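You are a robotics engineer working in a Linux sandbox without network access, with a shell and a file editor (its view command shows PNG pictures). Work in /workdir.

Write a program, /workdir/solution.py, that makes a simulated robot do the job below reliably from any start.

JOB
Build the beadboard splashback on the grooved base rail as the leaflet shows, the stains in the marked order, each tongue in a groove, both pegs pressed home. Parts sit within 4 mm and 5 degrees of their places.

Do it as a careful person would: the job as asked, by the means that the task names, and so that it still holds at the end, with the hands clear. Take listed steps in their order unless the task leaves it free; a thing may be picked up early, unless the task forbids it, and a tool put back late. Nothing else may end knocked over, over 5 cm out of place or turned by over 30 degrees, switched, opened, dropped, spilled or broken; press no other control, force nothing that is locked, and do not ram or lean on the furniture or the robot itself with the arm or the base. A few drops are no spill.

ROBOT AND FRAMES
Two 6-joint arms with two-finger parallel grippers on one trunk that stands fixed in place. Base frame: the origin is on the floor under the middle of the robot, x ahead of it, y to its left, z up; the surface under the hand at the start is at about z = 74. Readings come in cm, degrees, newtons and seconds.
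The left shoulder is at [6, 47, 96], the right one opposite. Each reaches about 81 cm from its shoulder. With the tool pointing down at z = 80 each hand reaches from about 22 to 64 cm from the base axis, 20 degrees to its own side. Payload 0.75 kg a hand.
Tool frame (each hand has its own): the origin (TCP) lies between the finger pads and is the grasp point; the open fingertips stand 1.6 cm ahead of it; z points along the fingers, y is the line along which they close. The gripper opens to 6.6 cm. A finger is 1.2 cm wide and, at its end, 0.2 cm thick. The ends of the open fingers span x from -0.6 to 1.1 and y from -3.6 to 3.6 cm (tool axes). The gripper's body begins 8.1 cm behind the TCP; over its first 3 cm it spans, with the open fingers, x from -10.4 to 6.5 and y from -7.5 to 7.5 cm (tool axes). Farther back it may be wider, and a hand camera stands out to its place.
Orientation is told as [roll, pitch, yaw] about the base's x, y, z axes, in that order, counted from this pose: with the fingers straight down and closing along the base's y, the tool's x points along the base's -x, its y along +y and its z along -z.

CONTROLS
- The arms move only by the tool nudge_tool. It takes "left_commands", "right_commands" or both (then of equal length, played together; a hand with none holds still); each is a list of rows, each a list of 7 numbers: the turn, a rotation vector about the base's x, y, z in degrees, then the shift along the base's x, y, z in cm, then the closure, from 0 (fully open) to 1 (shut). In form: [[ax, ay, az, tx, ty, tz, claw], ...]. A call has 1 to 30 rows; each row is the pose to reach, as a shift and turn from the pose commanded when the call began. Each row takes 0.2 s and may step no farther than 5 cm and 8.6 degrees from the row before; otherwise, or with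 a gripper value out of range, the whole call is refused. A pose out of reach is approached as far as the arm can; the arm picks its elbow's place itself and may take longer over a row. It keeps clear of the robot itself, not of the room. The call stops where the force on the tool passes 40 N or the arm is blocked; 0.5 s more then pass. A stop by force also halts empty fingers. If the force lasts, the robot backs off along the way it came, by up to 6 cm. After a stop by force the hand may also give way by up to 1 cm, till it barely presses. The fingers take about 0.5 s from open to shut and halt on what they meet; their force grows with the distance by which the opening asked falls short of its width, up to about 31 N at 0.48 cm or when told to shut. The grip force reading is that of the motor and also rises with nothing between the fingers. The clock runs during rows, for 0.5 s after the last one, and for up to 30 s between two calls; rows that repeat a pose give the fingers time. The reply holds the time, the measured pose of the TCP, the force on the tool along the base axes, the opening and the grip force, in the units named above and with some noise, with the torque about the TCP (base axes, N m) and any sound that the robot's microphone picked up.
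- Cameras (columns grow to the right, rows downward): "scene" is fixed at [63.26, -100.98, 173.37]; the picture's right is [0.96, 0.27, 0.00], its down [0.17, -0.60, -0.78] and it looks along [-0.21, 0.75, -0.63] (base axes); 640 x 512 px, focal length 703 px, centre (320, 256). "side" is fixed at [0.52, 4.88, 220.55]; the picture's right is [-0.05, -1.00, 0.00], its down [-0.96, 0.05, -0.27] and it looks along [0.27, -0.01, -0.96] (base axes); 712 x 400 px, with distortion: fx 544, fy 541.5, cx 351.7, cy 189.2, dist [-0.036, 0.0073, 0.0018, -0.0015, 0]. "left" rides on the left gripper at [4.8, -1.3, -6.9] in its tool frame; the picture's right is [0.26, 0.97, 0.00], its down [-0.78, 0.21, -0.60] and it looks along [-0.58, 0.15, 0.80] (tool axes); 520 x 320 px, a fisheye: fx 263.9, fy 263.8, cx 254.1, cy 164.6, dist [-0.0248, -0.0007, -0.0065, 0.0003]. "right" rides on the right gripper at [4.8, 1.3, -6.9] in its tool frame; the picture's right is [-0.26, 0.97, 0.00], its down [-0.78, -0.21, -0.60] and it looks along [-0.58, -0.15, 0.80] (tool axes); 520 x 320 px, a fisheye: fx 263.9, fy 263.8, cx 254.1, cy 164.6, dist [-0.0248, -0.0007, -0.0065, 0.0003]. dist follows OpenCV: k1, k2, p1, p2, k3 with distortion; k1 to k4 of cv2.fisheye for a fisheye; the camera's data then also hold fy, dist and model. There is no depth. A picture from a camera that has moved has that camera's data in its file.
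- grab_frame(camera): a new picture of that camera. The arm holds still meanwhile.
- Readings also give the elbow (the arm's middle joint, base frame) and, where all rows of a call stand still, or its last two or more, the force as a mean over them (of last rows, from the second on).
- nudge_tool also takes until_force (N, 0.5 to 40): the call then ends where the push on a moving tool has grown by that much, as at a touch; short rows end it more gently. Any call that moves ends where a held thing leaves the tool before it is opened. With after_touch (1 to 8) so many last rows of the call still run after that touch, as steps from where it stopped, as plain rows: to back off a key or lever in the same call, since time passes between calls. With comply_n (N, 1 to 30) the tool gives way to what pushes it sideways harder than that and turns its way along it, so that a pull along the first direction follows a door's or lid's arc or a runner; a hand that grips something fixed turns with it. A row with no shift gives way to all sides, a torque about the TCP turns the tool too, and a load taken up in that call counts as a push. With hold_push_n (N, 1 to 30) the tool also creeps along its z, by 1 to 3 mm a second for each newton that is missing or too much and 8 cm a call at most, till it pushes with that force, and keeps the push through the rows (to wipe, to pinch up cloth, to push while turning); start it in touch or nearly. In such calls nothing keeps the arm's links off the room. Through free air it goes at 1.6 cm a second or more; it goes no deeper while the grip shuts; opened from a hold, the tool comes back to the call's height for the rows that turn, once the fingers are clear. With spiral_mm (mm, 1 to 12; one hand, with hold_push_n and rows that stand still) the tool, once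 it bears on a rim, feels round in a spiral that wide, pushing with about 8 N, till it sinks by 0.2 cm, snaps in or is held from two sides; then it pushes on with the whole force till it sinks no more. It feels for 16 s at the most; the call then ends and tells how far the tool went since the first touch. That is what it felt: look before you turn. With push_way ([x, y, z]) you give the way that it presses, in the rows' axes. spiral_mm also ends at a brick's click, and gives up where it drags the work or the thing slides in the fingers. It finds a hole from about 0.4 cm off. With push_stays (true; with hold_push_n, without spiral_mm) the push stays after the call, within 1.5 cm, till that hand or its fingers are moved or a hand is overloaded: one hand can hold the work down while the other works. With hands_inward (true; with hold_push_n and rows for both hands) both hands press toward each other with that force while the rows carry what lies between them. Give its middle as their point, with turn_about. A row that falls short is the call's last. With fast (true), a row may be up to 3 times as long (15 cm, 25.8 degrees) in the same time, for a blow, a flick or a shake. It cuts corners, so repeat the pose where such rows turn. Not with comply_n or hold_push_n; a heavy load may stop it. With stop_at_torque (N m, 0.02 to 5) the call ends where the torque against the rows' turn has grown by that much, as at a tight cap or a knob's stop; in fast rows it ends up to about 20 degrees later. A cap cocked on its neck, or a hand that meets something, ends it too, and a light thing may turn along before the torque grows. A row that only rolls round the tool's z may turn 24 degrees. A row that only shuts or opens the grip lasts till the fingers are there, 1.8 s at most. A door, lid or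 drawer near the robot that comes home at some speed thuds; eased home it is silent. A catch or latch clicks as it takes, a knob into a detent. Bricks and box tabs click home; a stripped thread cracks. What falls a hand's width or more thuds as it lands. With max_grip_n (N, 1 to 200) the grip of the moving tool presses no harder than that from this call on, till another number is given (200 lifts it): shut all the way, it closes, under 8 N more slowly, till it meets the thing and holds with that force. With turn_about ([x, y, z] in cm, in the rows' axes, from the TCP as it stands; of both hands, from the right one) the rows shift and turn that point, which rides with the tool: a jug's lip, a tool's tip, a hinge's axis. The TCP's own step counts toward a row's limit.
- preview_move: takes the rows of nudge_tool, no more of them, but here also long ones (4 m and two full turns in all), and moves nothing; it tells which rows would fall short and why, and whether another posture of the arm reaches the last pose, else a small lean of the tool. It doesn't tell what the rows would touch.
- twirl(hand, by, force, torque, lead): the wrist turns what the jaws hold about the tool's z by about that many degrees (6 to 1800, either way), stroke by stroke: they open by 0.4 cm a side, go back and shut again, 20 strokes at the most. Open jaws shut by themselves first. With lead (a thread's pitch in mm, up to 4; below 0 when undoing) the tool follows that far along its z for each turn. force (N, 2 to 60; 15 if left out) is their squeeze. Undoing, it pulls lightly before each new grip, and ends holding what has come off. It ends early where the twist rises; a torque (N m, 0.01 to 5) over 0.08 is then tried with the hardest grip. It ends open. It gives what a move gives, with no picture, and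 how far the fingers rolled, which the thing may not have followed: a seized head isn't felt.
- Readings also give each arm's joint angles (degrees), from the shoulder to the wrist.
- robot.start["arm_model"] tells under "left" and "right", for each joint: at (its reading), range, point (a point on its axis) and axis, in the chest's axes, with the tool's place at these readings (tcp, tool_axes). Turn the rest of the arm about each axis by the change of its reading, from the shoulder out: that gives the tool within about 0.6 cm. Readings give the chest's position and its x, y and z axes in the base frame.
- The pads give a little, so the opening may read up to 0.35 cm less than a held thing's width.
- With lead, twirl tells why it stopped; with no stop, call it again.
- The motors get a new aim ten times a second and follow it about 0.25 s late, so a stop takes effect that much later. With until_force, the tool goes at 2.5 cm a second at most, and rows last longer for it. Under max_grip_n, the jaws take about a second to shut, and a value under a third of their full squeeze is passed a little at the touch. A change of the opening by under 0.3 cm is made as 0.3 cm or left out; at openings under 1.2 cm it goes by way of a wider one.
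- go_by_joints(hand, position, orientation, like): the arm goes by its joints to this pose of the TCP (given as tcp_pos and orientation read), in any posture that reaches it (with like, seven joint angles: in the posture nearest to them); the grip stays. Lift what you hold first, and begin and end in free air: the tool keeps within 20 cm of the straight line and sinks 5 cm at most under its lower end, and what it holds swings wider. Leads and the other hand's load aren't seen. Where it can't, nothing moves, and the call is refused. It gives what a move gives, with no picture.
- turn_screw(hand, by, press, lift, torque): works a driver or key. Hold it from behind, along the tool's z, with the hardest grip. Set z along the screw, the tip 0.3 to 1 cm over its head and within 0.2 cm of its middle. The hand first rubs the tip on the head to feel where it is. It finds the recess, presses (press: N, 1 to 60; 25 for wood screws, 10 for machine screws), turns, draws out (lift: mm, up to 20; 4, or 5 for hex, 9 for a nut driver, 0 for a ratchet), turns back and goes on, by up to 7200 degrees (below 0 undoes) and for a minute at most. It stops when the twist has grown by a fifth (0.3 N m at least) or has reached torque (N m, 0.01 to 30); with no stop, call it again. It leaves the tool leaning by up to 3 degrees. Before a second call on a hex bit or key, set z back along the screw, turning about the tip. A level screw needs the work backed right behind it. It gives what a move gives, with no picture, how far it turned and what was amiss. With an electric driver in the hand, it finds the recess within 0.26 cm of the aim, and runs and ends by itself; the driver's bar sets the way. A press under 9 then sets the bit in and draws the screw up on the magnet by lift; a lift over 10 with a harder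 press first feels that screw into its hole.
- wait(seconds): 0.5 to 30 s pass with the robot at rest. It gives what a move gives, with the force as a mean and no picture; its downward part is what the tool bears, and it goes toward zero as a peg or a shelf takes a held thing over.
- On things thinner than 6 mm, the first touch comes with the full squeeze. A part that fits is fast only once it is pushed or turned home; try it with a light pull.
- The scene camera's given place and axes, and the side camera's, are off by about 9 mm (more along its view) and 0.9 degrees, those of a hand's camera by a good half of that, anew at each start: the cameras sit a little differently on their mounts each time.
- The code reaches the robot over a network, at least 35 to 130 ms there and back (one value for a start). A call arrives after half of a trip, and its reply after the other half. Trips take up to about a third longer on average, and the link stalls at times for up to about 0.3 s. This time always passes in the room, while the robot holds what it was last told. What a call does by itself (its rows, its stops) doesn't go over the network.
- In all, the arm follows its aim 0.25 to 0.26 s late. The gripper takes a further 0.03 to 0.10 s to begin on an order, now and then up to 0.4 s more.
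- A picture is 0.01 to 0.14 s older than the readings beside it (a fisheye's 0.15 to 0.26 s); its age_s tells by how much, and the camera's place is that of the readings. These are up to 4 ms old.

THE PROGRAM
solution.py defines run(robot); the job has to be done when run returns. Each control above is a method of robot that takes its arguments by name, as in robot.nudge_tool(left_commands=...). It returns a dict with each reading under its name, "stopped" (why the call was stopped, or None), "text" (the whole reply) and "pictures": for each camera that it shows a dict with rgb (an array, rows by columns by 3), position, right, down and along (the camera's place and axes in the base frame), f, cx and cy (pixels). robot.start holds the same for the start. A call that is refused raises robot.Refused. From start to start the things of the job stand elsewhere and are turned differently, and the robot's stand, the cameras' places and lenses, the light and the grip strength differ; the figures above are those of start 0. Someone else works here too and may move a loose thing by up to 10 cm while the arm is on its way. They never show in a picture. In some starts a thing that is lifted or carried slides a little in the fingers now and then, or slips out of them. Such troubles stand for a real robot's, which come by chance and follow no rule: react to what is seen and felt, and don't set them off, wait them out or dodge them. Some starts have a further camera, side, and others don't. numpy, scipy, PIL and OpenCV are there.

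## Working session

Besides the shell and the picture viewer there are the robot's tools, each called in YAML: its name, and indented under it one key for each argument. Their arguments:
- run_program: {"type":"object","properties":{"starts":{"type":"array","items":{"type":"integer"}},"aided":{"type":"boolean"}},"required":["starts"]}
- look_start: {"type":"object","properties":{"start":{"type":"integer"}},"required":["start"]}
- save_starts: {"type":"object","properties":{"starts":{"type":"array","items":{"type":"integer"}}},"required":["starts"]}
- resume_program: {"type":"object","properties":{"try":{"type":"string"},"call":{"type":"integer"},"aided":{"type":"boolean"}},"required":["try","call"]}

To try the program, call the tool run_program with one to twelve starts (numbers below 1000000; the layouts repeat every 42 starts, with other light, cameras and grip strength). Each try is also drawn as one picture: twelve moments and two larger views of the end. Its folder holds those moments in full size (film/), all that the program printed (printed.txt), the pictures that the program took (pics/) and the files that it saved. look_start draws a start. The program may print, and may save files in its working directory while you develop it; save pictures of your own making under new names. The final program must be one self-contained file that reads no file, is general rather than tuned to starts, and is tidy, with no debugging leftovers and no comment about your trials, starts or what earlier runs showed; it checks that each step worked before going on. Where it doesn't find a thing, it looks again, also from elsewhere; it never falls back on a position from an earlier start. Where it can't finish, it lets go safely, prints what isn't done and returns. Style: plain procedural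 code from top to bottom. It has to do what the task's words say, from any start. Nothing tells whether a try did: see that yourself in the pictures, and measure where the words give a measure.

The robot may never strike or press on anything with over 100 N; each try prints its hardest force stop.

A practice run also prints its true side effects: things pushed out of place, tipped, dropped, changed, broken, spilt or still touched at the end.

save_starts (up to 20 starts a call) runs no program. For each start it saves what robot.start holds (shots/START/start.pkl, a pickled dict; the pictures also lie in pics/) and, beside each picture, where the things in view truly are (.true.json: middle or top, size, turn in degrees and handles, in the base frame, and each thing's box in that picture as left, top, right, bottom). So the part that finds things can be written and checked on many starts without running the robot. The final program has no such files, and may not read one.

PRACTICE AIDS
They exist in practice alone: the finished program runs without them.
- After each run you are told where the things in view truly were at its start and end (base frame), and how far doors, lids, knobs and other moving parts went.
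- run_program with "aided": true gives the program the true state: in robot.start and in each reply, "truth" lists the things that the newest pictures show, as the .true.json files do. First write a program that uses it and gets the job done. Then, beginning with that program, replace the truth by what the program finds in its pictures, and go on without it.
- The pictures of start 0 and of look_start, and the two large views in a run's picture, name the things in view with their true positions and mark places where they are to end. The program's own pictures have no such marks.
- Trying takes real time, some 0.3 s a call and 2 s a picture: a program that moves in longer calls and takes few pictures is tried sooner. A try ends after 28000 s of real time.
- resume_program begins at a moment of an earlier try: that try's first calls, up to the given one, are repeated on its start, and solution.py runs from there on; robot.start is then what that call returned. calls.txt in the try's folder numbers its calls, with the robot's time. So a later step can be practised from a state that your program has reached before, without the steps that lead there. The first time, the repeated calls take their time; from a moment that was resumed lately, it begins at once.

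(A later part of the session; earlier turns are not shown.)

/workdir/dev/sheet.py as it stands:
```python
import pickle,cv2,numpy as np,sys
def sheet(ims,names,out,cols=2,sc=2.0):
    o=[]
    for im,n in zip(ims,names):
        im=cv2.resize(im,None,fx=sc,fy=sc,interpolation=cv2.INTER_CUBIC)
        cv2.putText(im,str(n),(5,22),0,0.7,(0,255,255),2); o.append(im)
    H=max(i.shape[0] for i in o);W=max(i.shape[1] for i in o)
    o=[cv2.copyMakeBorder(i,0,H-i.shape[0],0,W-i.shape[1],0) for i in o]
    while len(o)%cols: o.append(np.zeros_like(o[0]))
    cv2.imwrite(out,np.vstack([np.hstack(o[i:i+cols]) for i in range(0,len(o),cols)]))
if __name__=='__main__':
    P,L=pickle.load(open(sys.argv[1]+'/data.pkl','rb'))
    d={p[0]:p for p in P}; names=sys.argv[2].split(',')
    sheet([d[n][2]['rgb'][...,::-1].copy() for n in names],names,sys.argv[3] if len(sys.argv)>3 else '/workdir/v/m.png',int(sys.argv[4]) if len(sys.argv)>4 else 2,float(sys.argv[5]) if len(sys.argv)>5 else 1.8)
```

View /workdir/v/a.png

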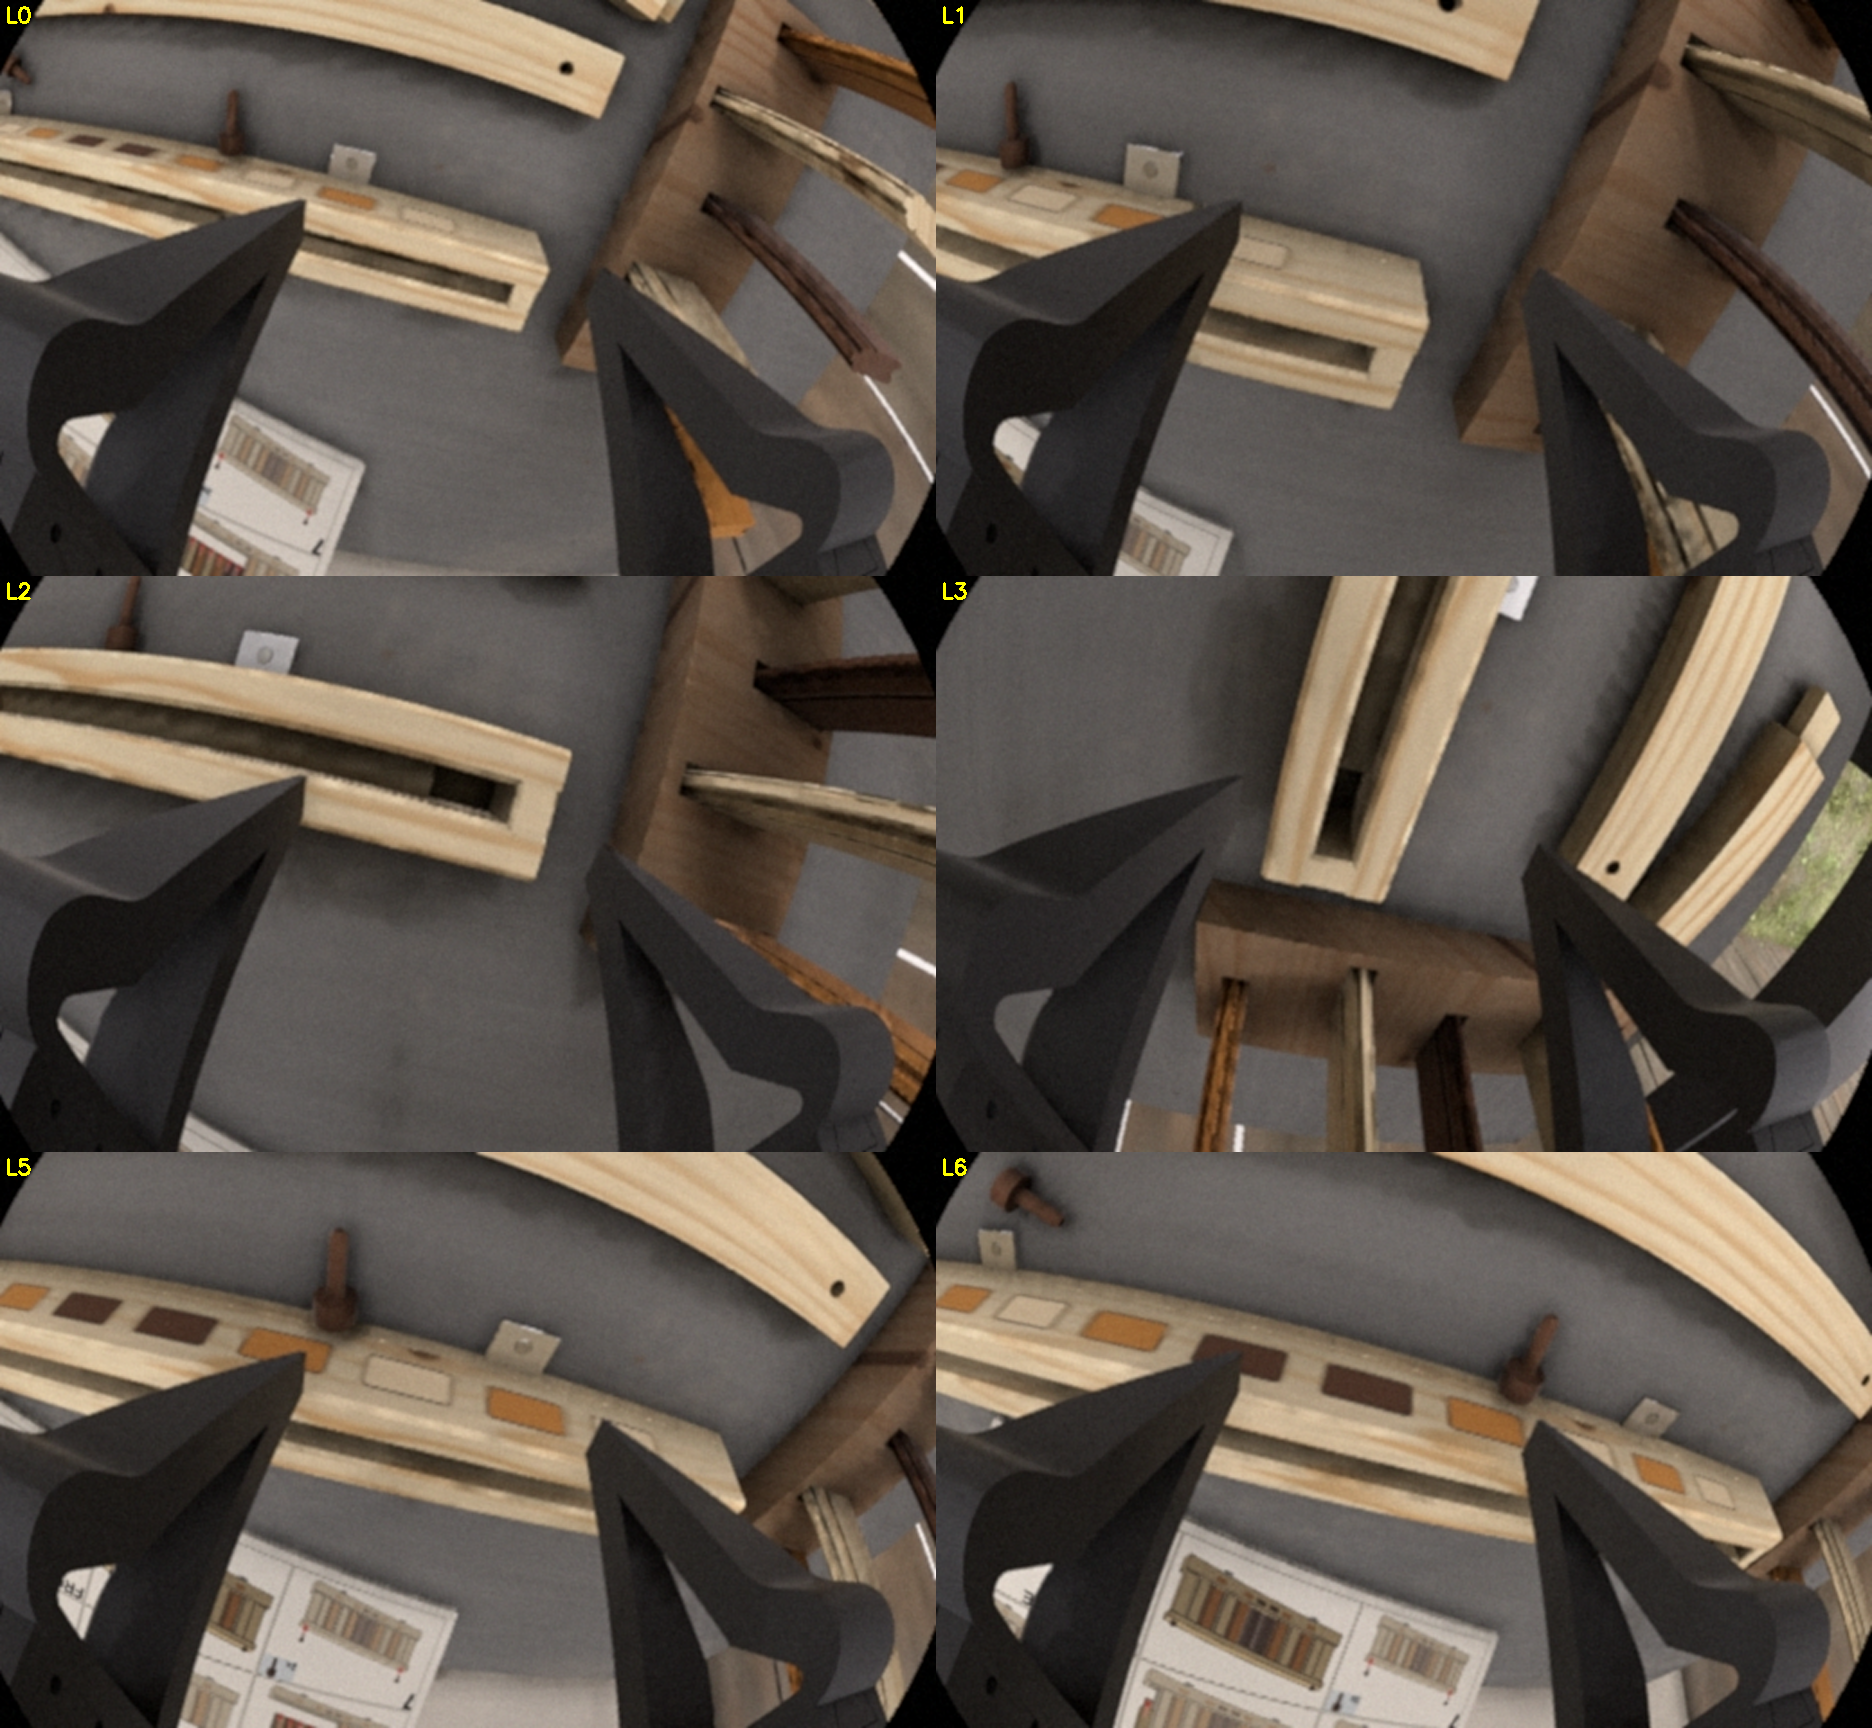

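View /workdir/v/b.png

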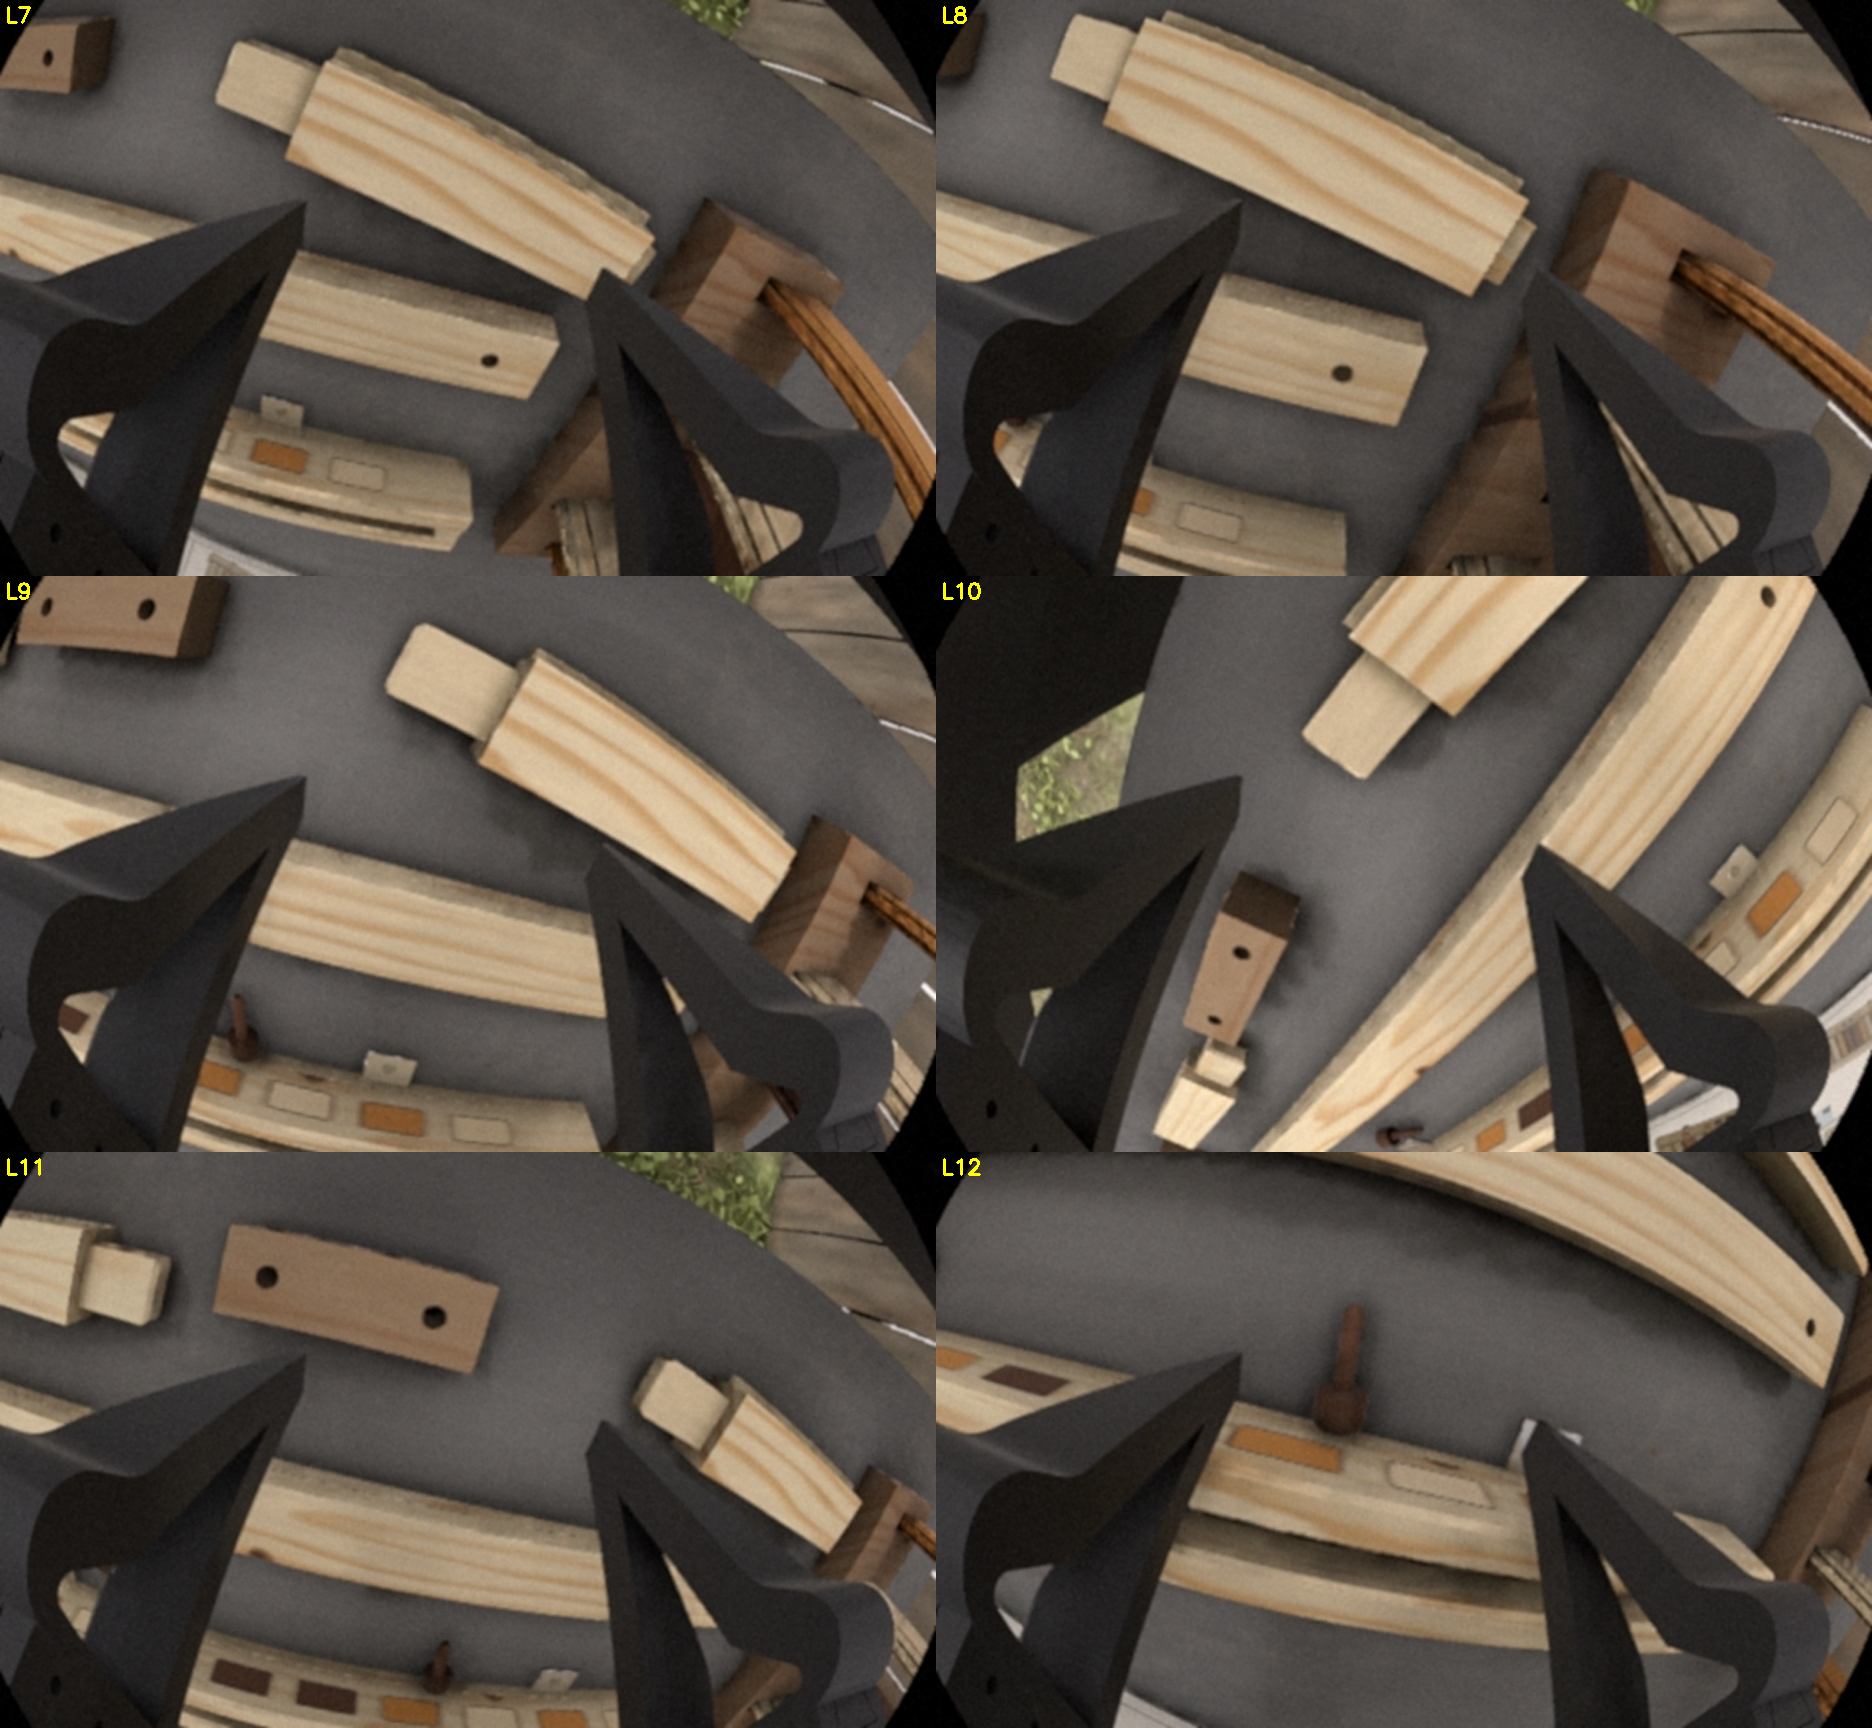

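```bash
cd /workdir; python3 dev/sheet.py runs/005_start0 L14,L15,L16,L17,L20,L22 v/a.png; python3 dev/sheet.py runs/005_start0 R2,R6,R8,R9,R12,R14 v/b.png
```

```text
(no output)
```

View /workdir/v/a.png

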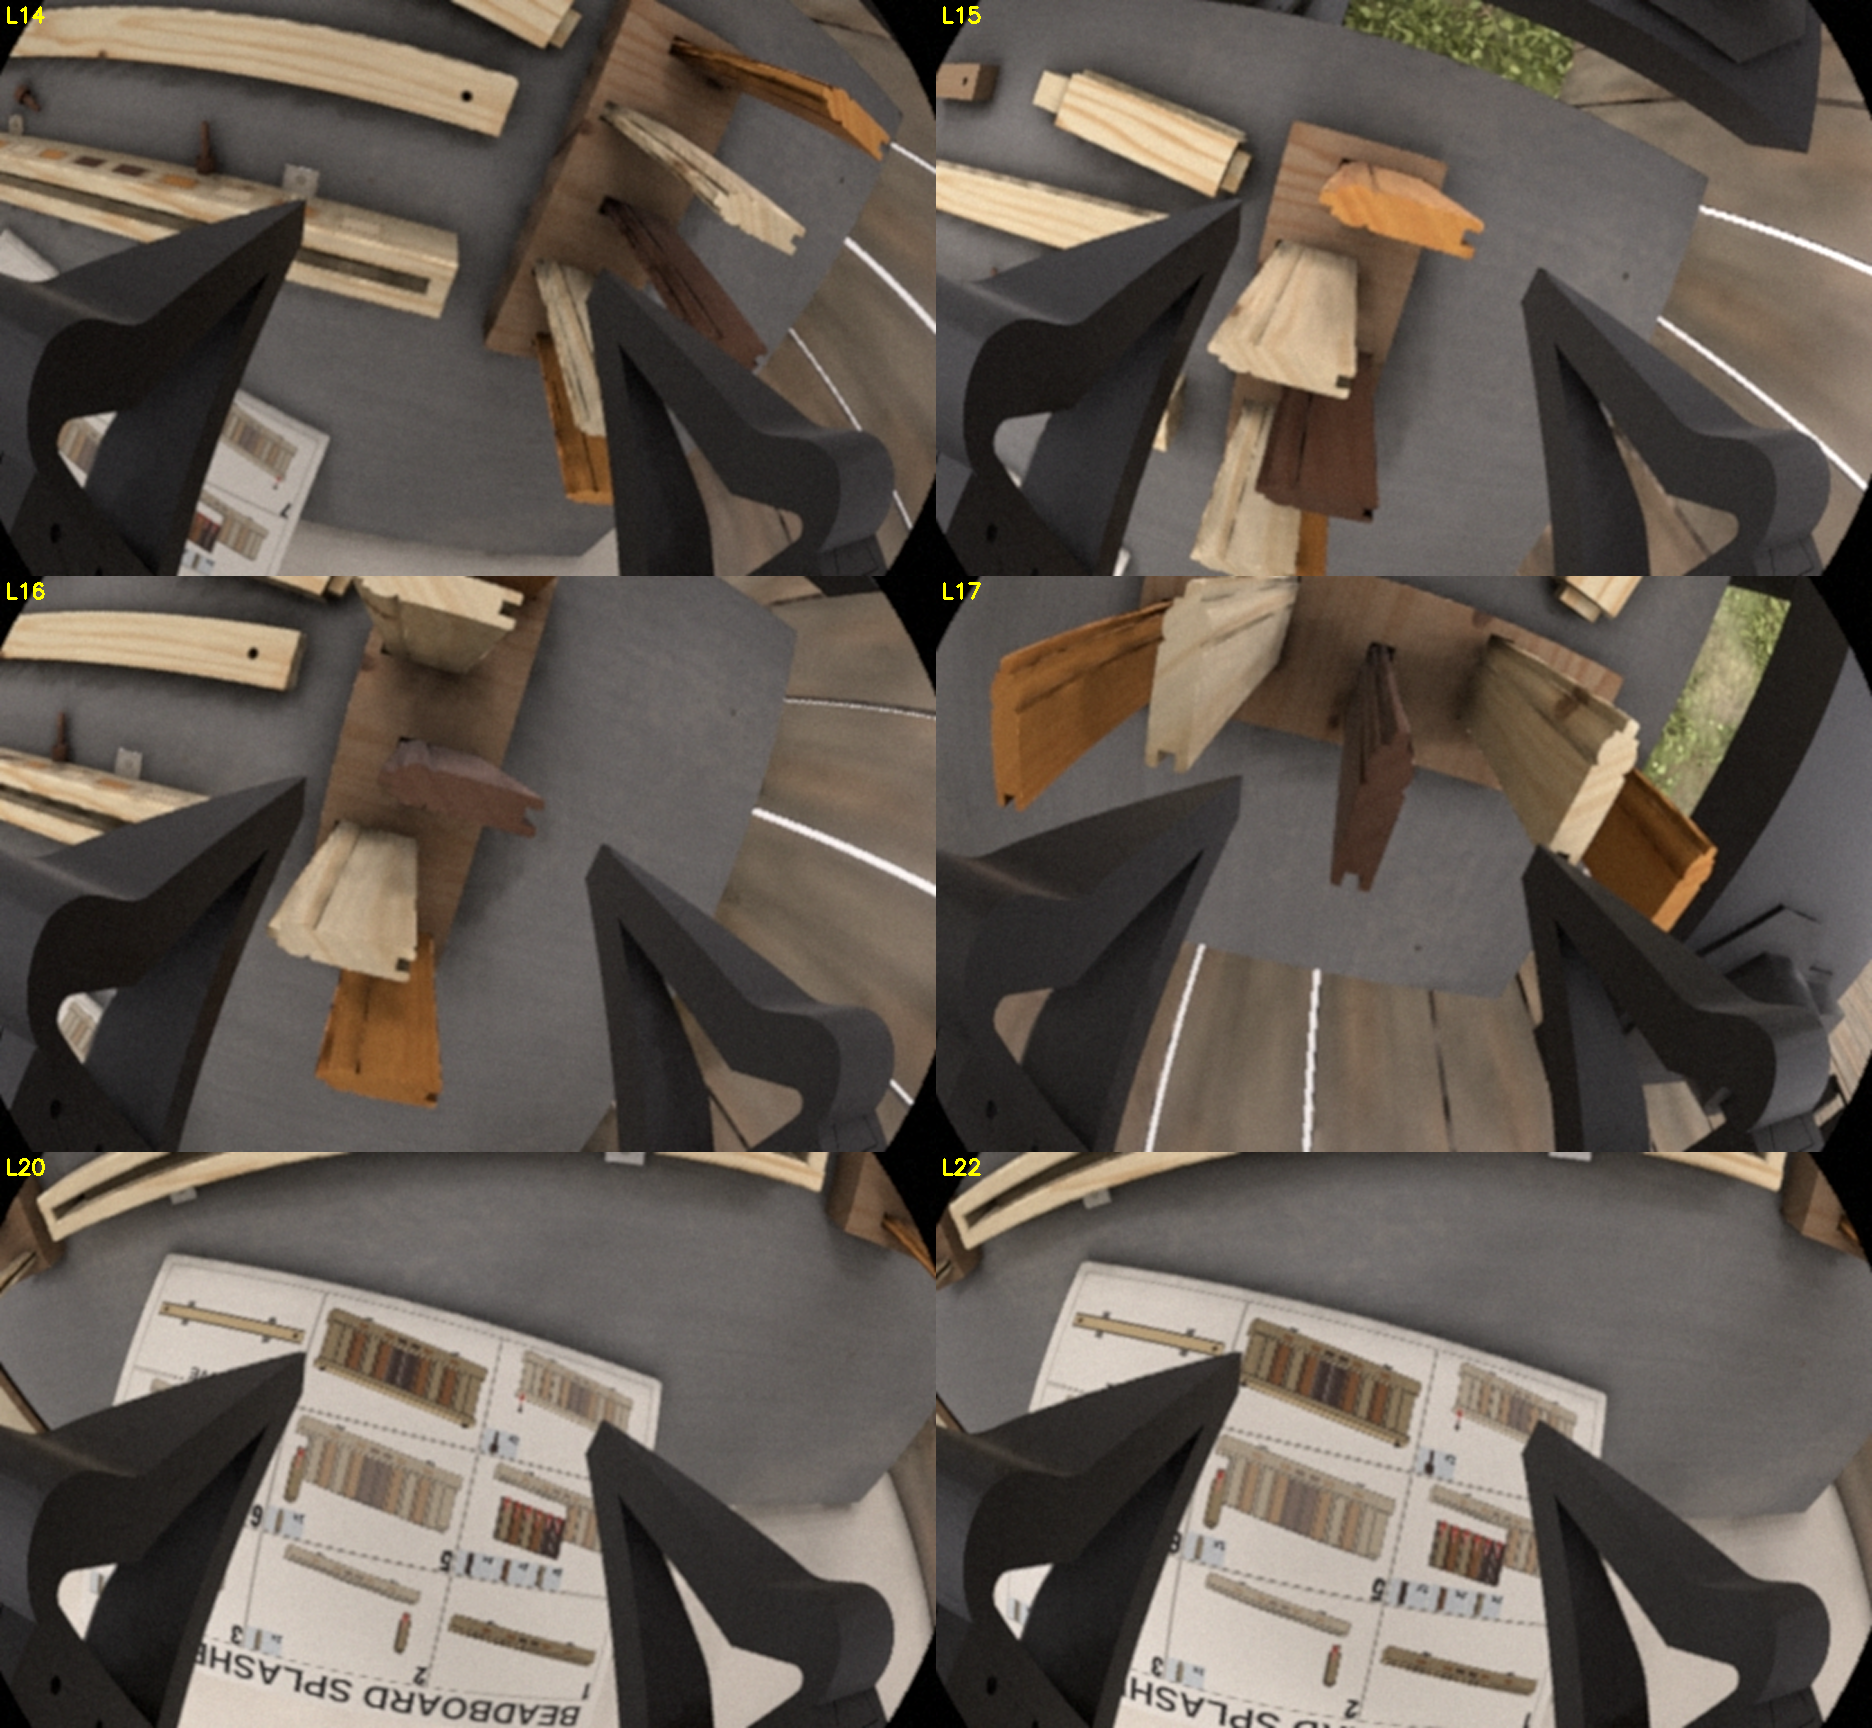

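View /workdir/v/b.png

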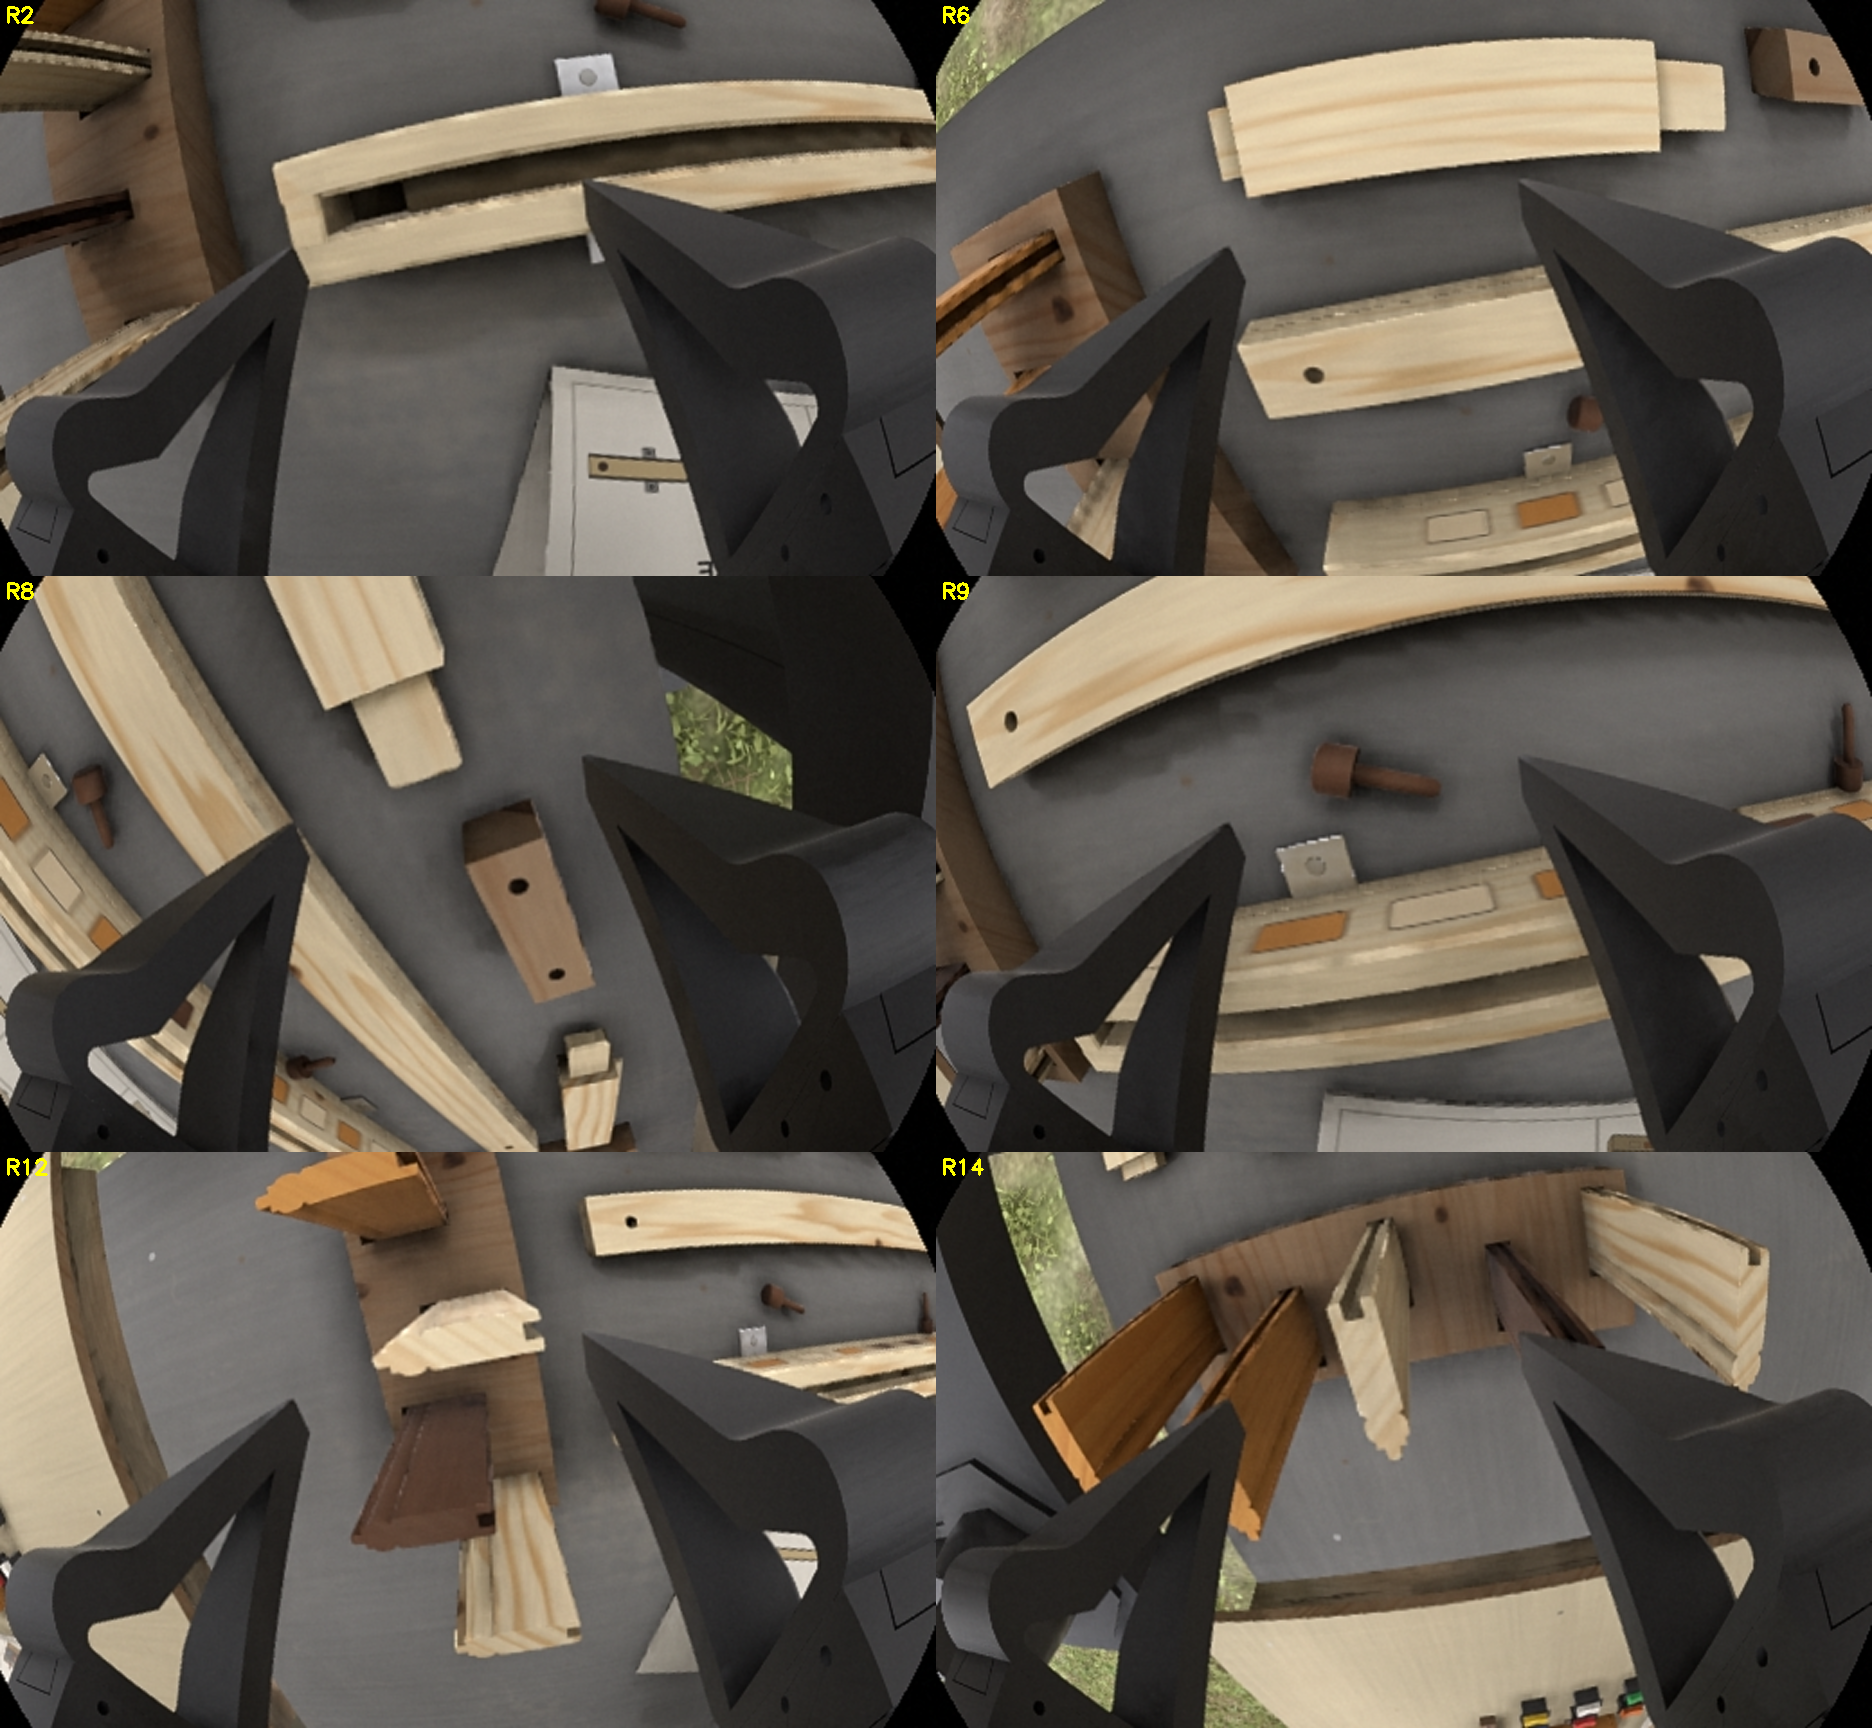

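```bash
cd /workdir; cat > dev/vis0.py <<'EOF'
import numpy as np, cv2
from scipy.spatial.transform import Rotation as Rot
def camT(p):
    R=np.array([p['right'],p['down'],p['along']],float).T
    u,s,vt=np.linalg.svd(R); T=np.eye(4); T[:3,:3]=u@vt; T[:3,3]=p['position']; return T
def proj_c(p,Q):
    m=p.get('model'); f=p['f']; fy=p.get('fy',f)
    if m=='fisheye':
        r=np.hypot(Q[...,0],Q[...,1])+1e-9; th=np.arctan2(r,Q[...,2]); k=p['dist']; t2=th*th
        s=th*(1+t2*(k[0]+t2*(k[1]+t2*(k[2]+t2*k[3]))))/r
        x,y=Q[...,0]*s,Q[...,1]*s
    else:
        x,y=Q[...,0]/Q[...,2],Q[...,1]/Q[...,2]
        if m=='radial':
            k1,k2,p1,p2,k3=p['dist']; r2=x*x+y*y; s=1+r2*(k1+r2*(k2+r2*k3))
            x,y=x*s+2*p1*x*y+p2*(r2+2*x*x),y*s+p1*(r2+2*y*y)+2*p2*x*y
    return np.stack([f*x+p['cx'],fy*y+p['cy']],-1)
def proj(p,T,P): return proj_c(p,(np.asarray(P,float)-T[:3,3])@T[:3,:3])
def ray_c(p,uv):
    uv=np.asarray(uv,float); x=(uv[...,0]-p['cx'])/p['f']; y=(uv[...,1]-p['cy'])/p.get('fy',p['f'])
    m=p.get('model')
    if m=='fisheye':
        d=np.hypot(x,y)+1e-9; th=d.copy(); k=p['dist']
        for _ in range(12):
            t2=th*th; th=d/(1+t2*(k[0]+t2*(k[1]+t2*(k[2]+t2*k[3]))))
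        return np.stack([x/d*np.sin(th),y/d*np.sin(th),np.cos(th)],-1)
    if m=='radial':
        k1,k2,p1,p2,k3=p['dist']; a,b=x.copy(),y.copy()
        for _ in range(8):
            r2=a*a+b*b; s=1+r2*(k1+r2*(k2+r2*k3))
            a,b=(x-2*p1*a*b-p2*(r2+2*a*a))/s,(y-p1*(r2+2*b*b)-2*p2*a*b)/s
        x,y=a,b
    v=np.stack([x,y,np.ones_like(x)],-1); return v/np.linalg.norm(v,axis=-1,keepdims=True)
def onz(p,T,uv,z):
    d=ray_c(p,uv)@T[:3,:3].T; return T[:3,3]+d*((z-T[2,3])/d[...,2])[...,None]
EOF
cat > dev/t1.py <<'EOF'
import sys; sys.path.insert(0,'/workdir/dev')
from vis0 import *
import pickle
P,L=pickle.load(open('/workdir/runs/005_start0/data.pkl','rb')); d={p[0]:p for p in P}
s=pickle.load(open('/workdir/shots/0/start.pkl','rb'))
sc=s['pictures']['scene']; sd=s['pictures']['side']
def tri(obs):
    A=np.zeros((3,3));b=np.zeros(3)
    for p,uv in obs:
        T=camT(p); r=T[:3,:3]@ray_c(p,uv); M=np.eye(3)-np.outer(r,r); A+=M;b+=M@T[:3,3]
    return np.linalg.solve(A,b).round(2)
k=2.5
print('cap hole L',tri([(sc,(891/k,616/k)),(sd,(694/k,516/k))]))
print('rail R near top',tri([(sc,(862/k,1055/k)),(sd,(1142/k,403/k))]))
print('rack R corner',tri([(sc,(600/k,1075/k)),(sd,(1198/k,560/k))]))
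for z in (78,78.5):
  for n,uvs in [('L2',[(572,750-576),(533,880-576),(515,783-576),(513,824-576)]),('R2',[(273,163),(308,287),(318,193),(325,236)]),('L3',[(1262-936,878-576),(1385-936,902-576)])]:
    p=d[n][2]; print(z,n,onz(p,camT(p),np.array(uvs)/1.8,z).round(2).tolist())
for n,uv in [('L0',(566,68)),('L7',(489,360)),('L8',(1342-936,373)),('L14',(466,96)),('L16',(252,653-576)),('L5',(837,1288-1152)),('R6',(1313-936,375)),('R9',(1010-936,721-576)),('R12',(631,1222-1152))]:
    p=d[n][2]; print(n,onz(p,camT(p),np.array(uv)/1.8,76.2).round(2))
print(L[5]['truth'][0] if 'truth' in L[5] else L[5].keys())
EOF
python3 dev/t1.py; grep -n "stopped" runs/005_start0/printed.txt | tail -1 | cut -c1-600
```

```text
cap hole L [36.91 23.51 74.34]
rail R near top [ 46.82 -26.94  76.41]
rack R corner [ 29.24 -31.68  73.93]
78 L2 [[48.1, 25.38, 78.0], [52.35, 25.28, 78.0], [49.54, 23.9, 78.0], [50.77, 24.17, 78.0]]
78 R2 [[47.12, -27.88, 78.0], [51.4, -27.91, 78.0], [48.52, -26.61, 78.0], [49.91, -26.78, 78.0]]
78 L3 [[52.12, 26.01, 78.0], [47.68, 25.95, 78.0]]
78.5 L2 [[48.13, 25.21, 78.5], [52.23, 25.11, 78.5], [49.51, 23.78, 78.5], [50.7, 24.04, 78.5]]
78.5 R2 [[47.18, -27.63, 78.5], [51.31, -27.66, 78.5], [48.54, -26.4, 78.5], [49.88, -26.57, 78.5]]
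78.5 L3 [[52.05, 25.6, 78.5], [47.77, 25.54, 78.5]]
L0 [39.17 22.51 76.2 ]
L7 [38.66 21.82 76.2 ]
L8 [38.16 22.2  76.2 ]
L14 [39.38 22.47 76.2 ]
L16 [38.71 23.69 76.2 ]
L5 [39.04 21.87 76.2 ]
R6 [ 37.16 -25.46  76.2 ]
R9 [ 37.3  -24.47  76.2 ]
R12 [ 38.04 -26.4   76.2 ]
{'name': 'bare pine board', 'centre': [46.6, 33.1, 82.5], 'size': [4.8, 1.2, 16.0], 'yaw': -90.0, 'tilt': 0, 'foot_top_z': [74.5, 90.5]}
69:{'stopped': None, 'text': 'taken', 'taken': '', 'truth': [{'name': 'bare pine board', 'centre': [46.6, 33.1, 82.5], 'size': [4.8, 1.2, 16.0], 'yaw': -90.0, 'tilt': 0, 'foot_top_z': [74.5, 90.5]}, {'name': 'honey pine board', 'centre': [29.8, -35.5, 82.5], 'size': [4.8, 1.2, 16.0], 'yaw': -90.0, 'tilt': 0, 'foot_top_z': [74.5, 90.5]}, {'name': 'bare pine board', 'centre': [52.2, -35.5, 82.5], 'size': [4.8, 1.2, 16.0], 'yaw': -90.0, 'tilt': 0, 'foot_top_z': [74.5, 90.5]}, {'name': 'honey pine board', 'centre': [29.8, 35.5, 82.5], 'size': [4.8, 1.2, 16.0], 'yaw': -90.0, 'tilt': 0, 'foot_top_z'
```

```bash
cd /workdir; python3 - <<'EOF'
import pickle,cv2,numpy as np,sys
sys.path.insert(0,'dev')
from sheet import sheet
P,L=pickle.load(open('/workdir/runs/005_start0/data.pkl','rb')); d={p[0]:p for p in P}
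def crop(n,x,y,w=110,h=70):
    im=d[n][2]['rgb'][...,::-1]; return im[max(0,y-h//2):max(0,y-h//2)+h,max(0,x-w//2):max(0,x-w//2)+w].copy()
c=[('R12',255,100),('L15',258,112),('R14',240,130),('R2',190,120),('L2',275,130),('L3',220,140),('R9',245,110),('R8',228,85),('L9',260,65)]
sheet([crop(*a) for a in c],[a[0] for a in c],'v/m.png',3,5.5)
EOF
```

```text
(no output)
```

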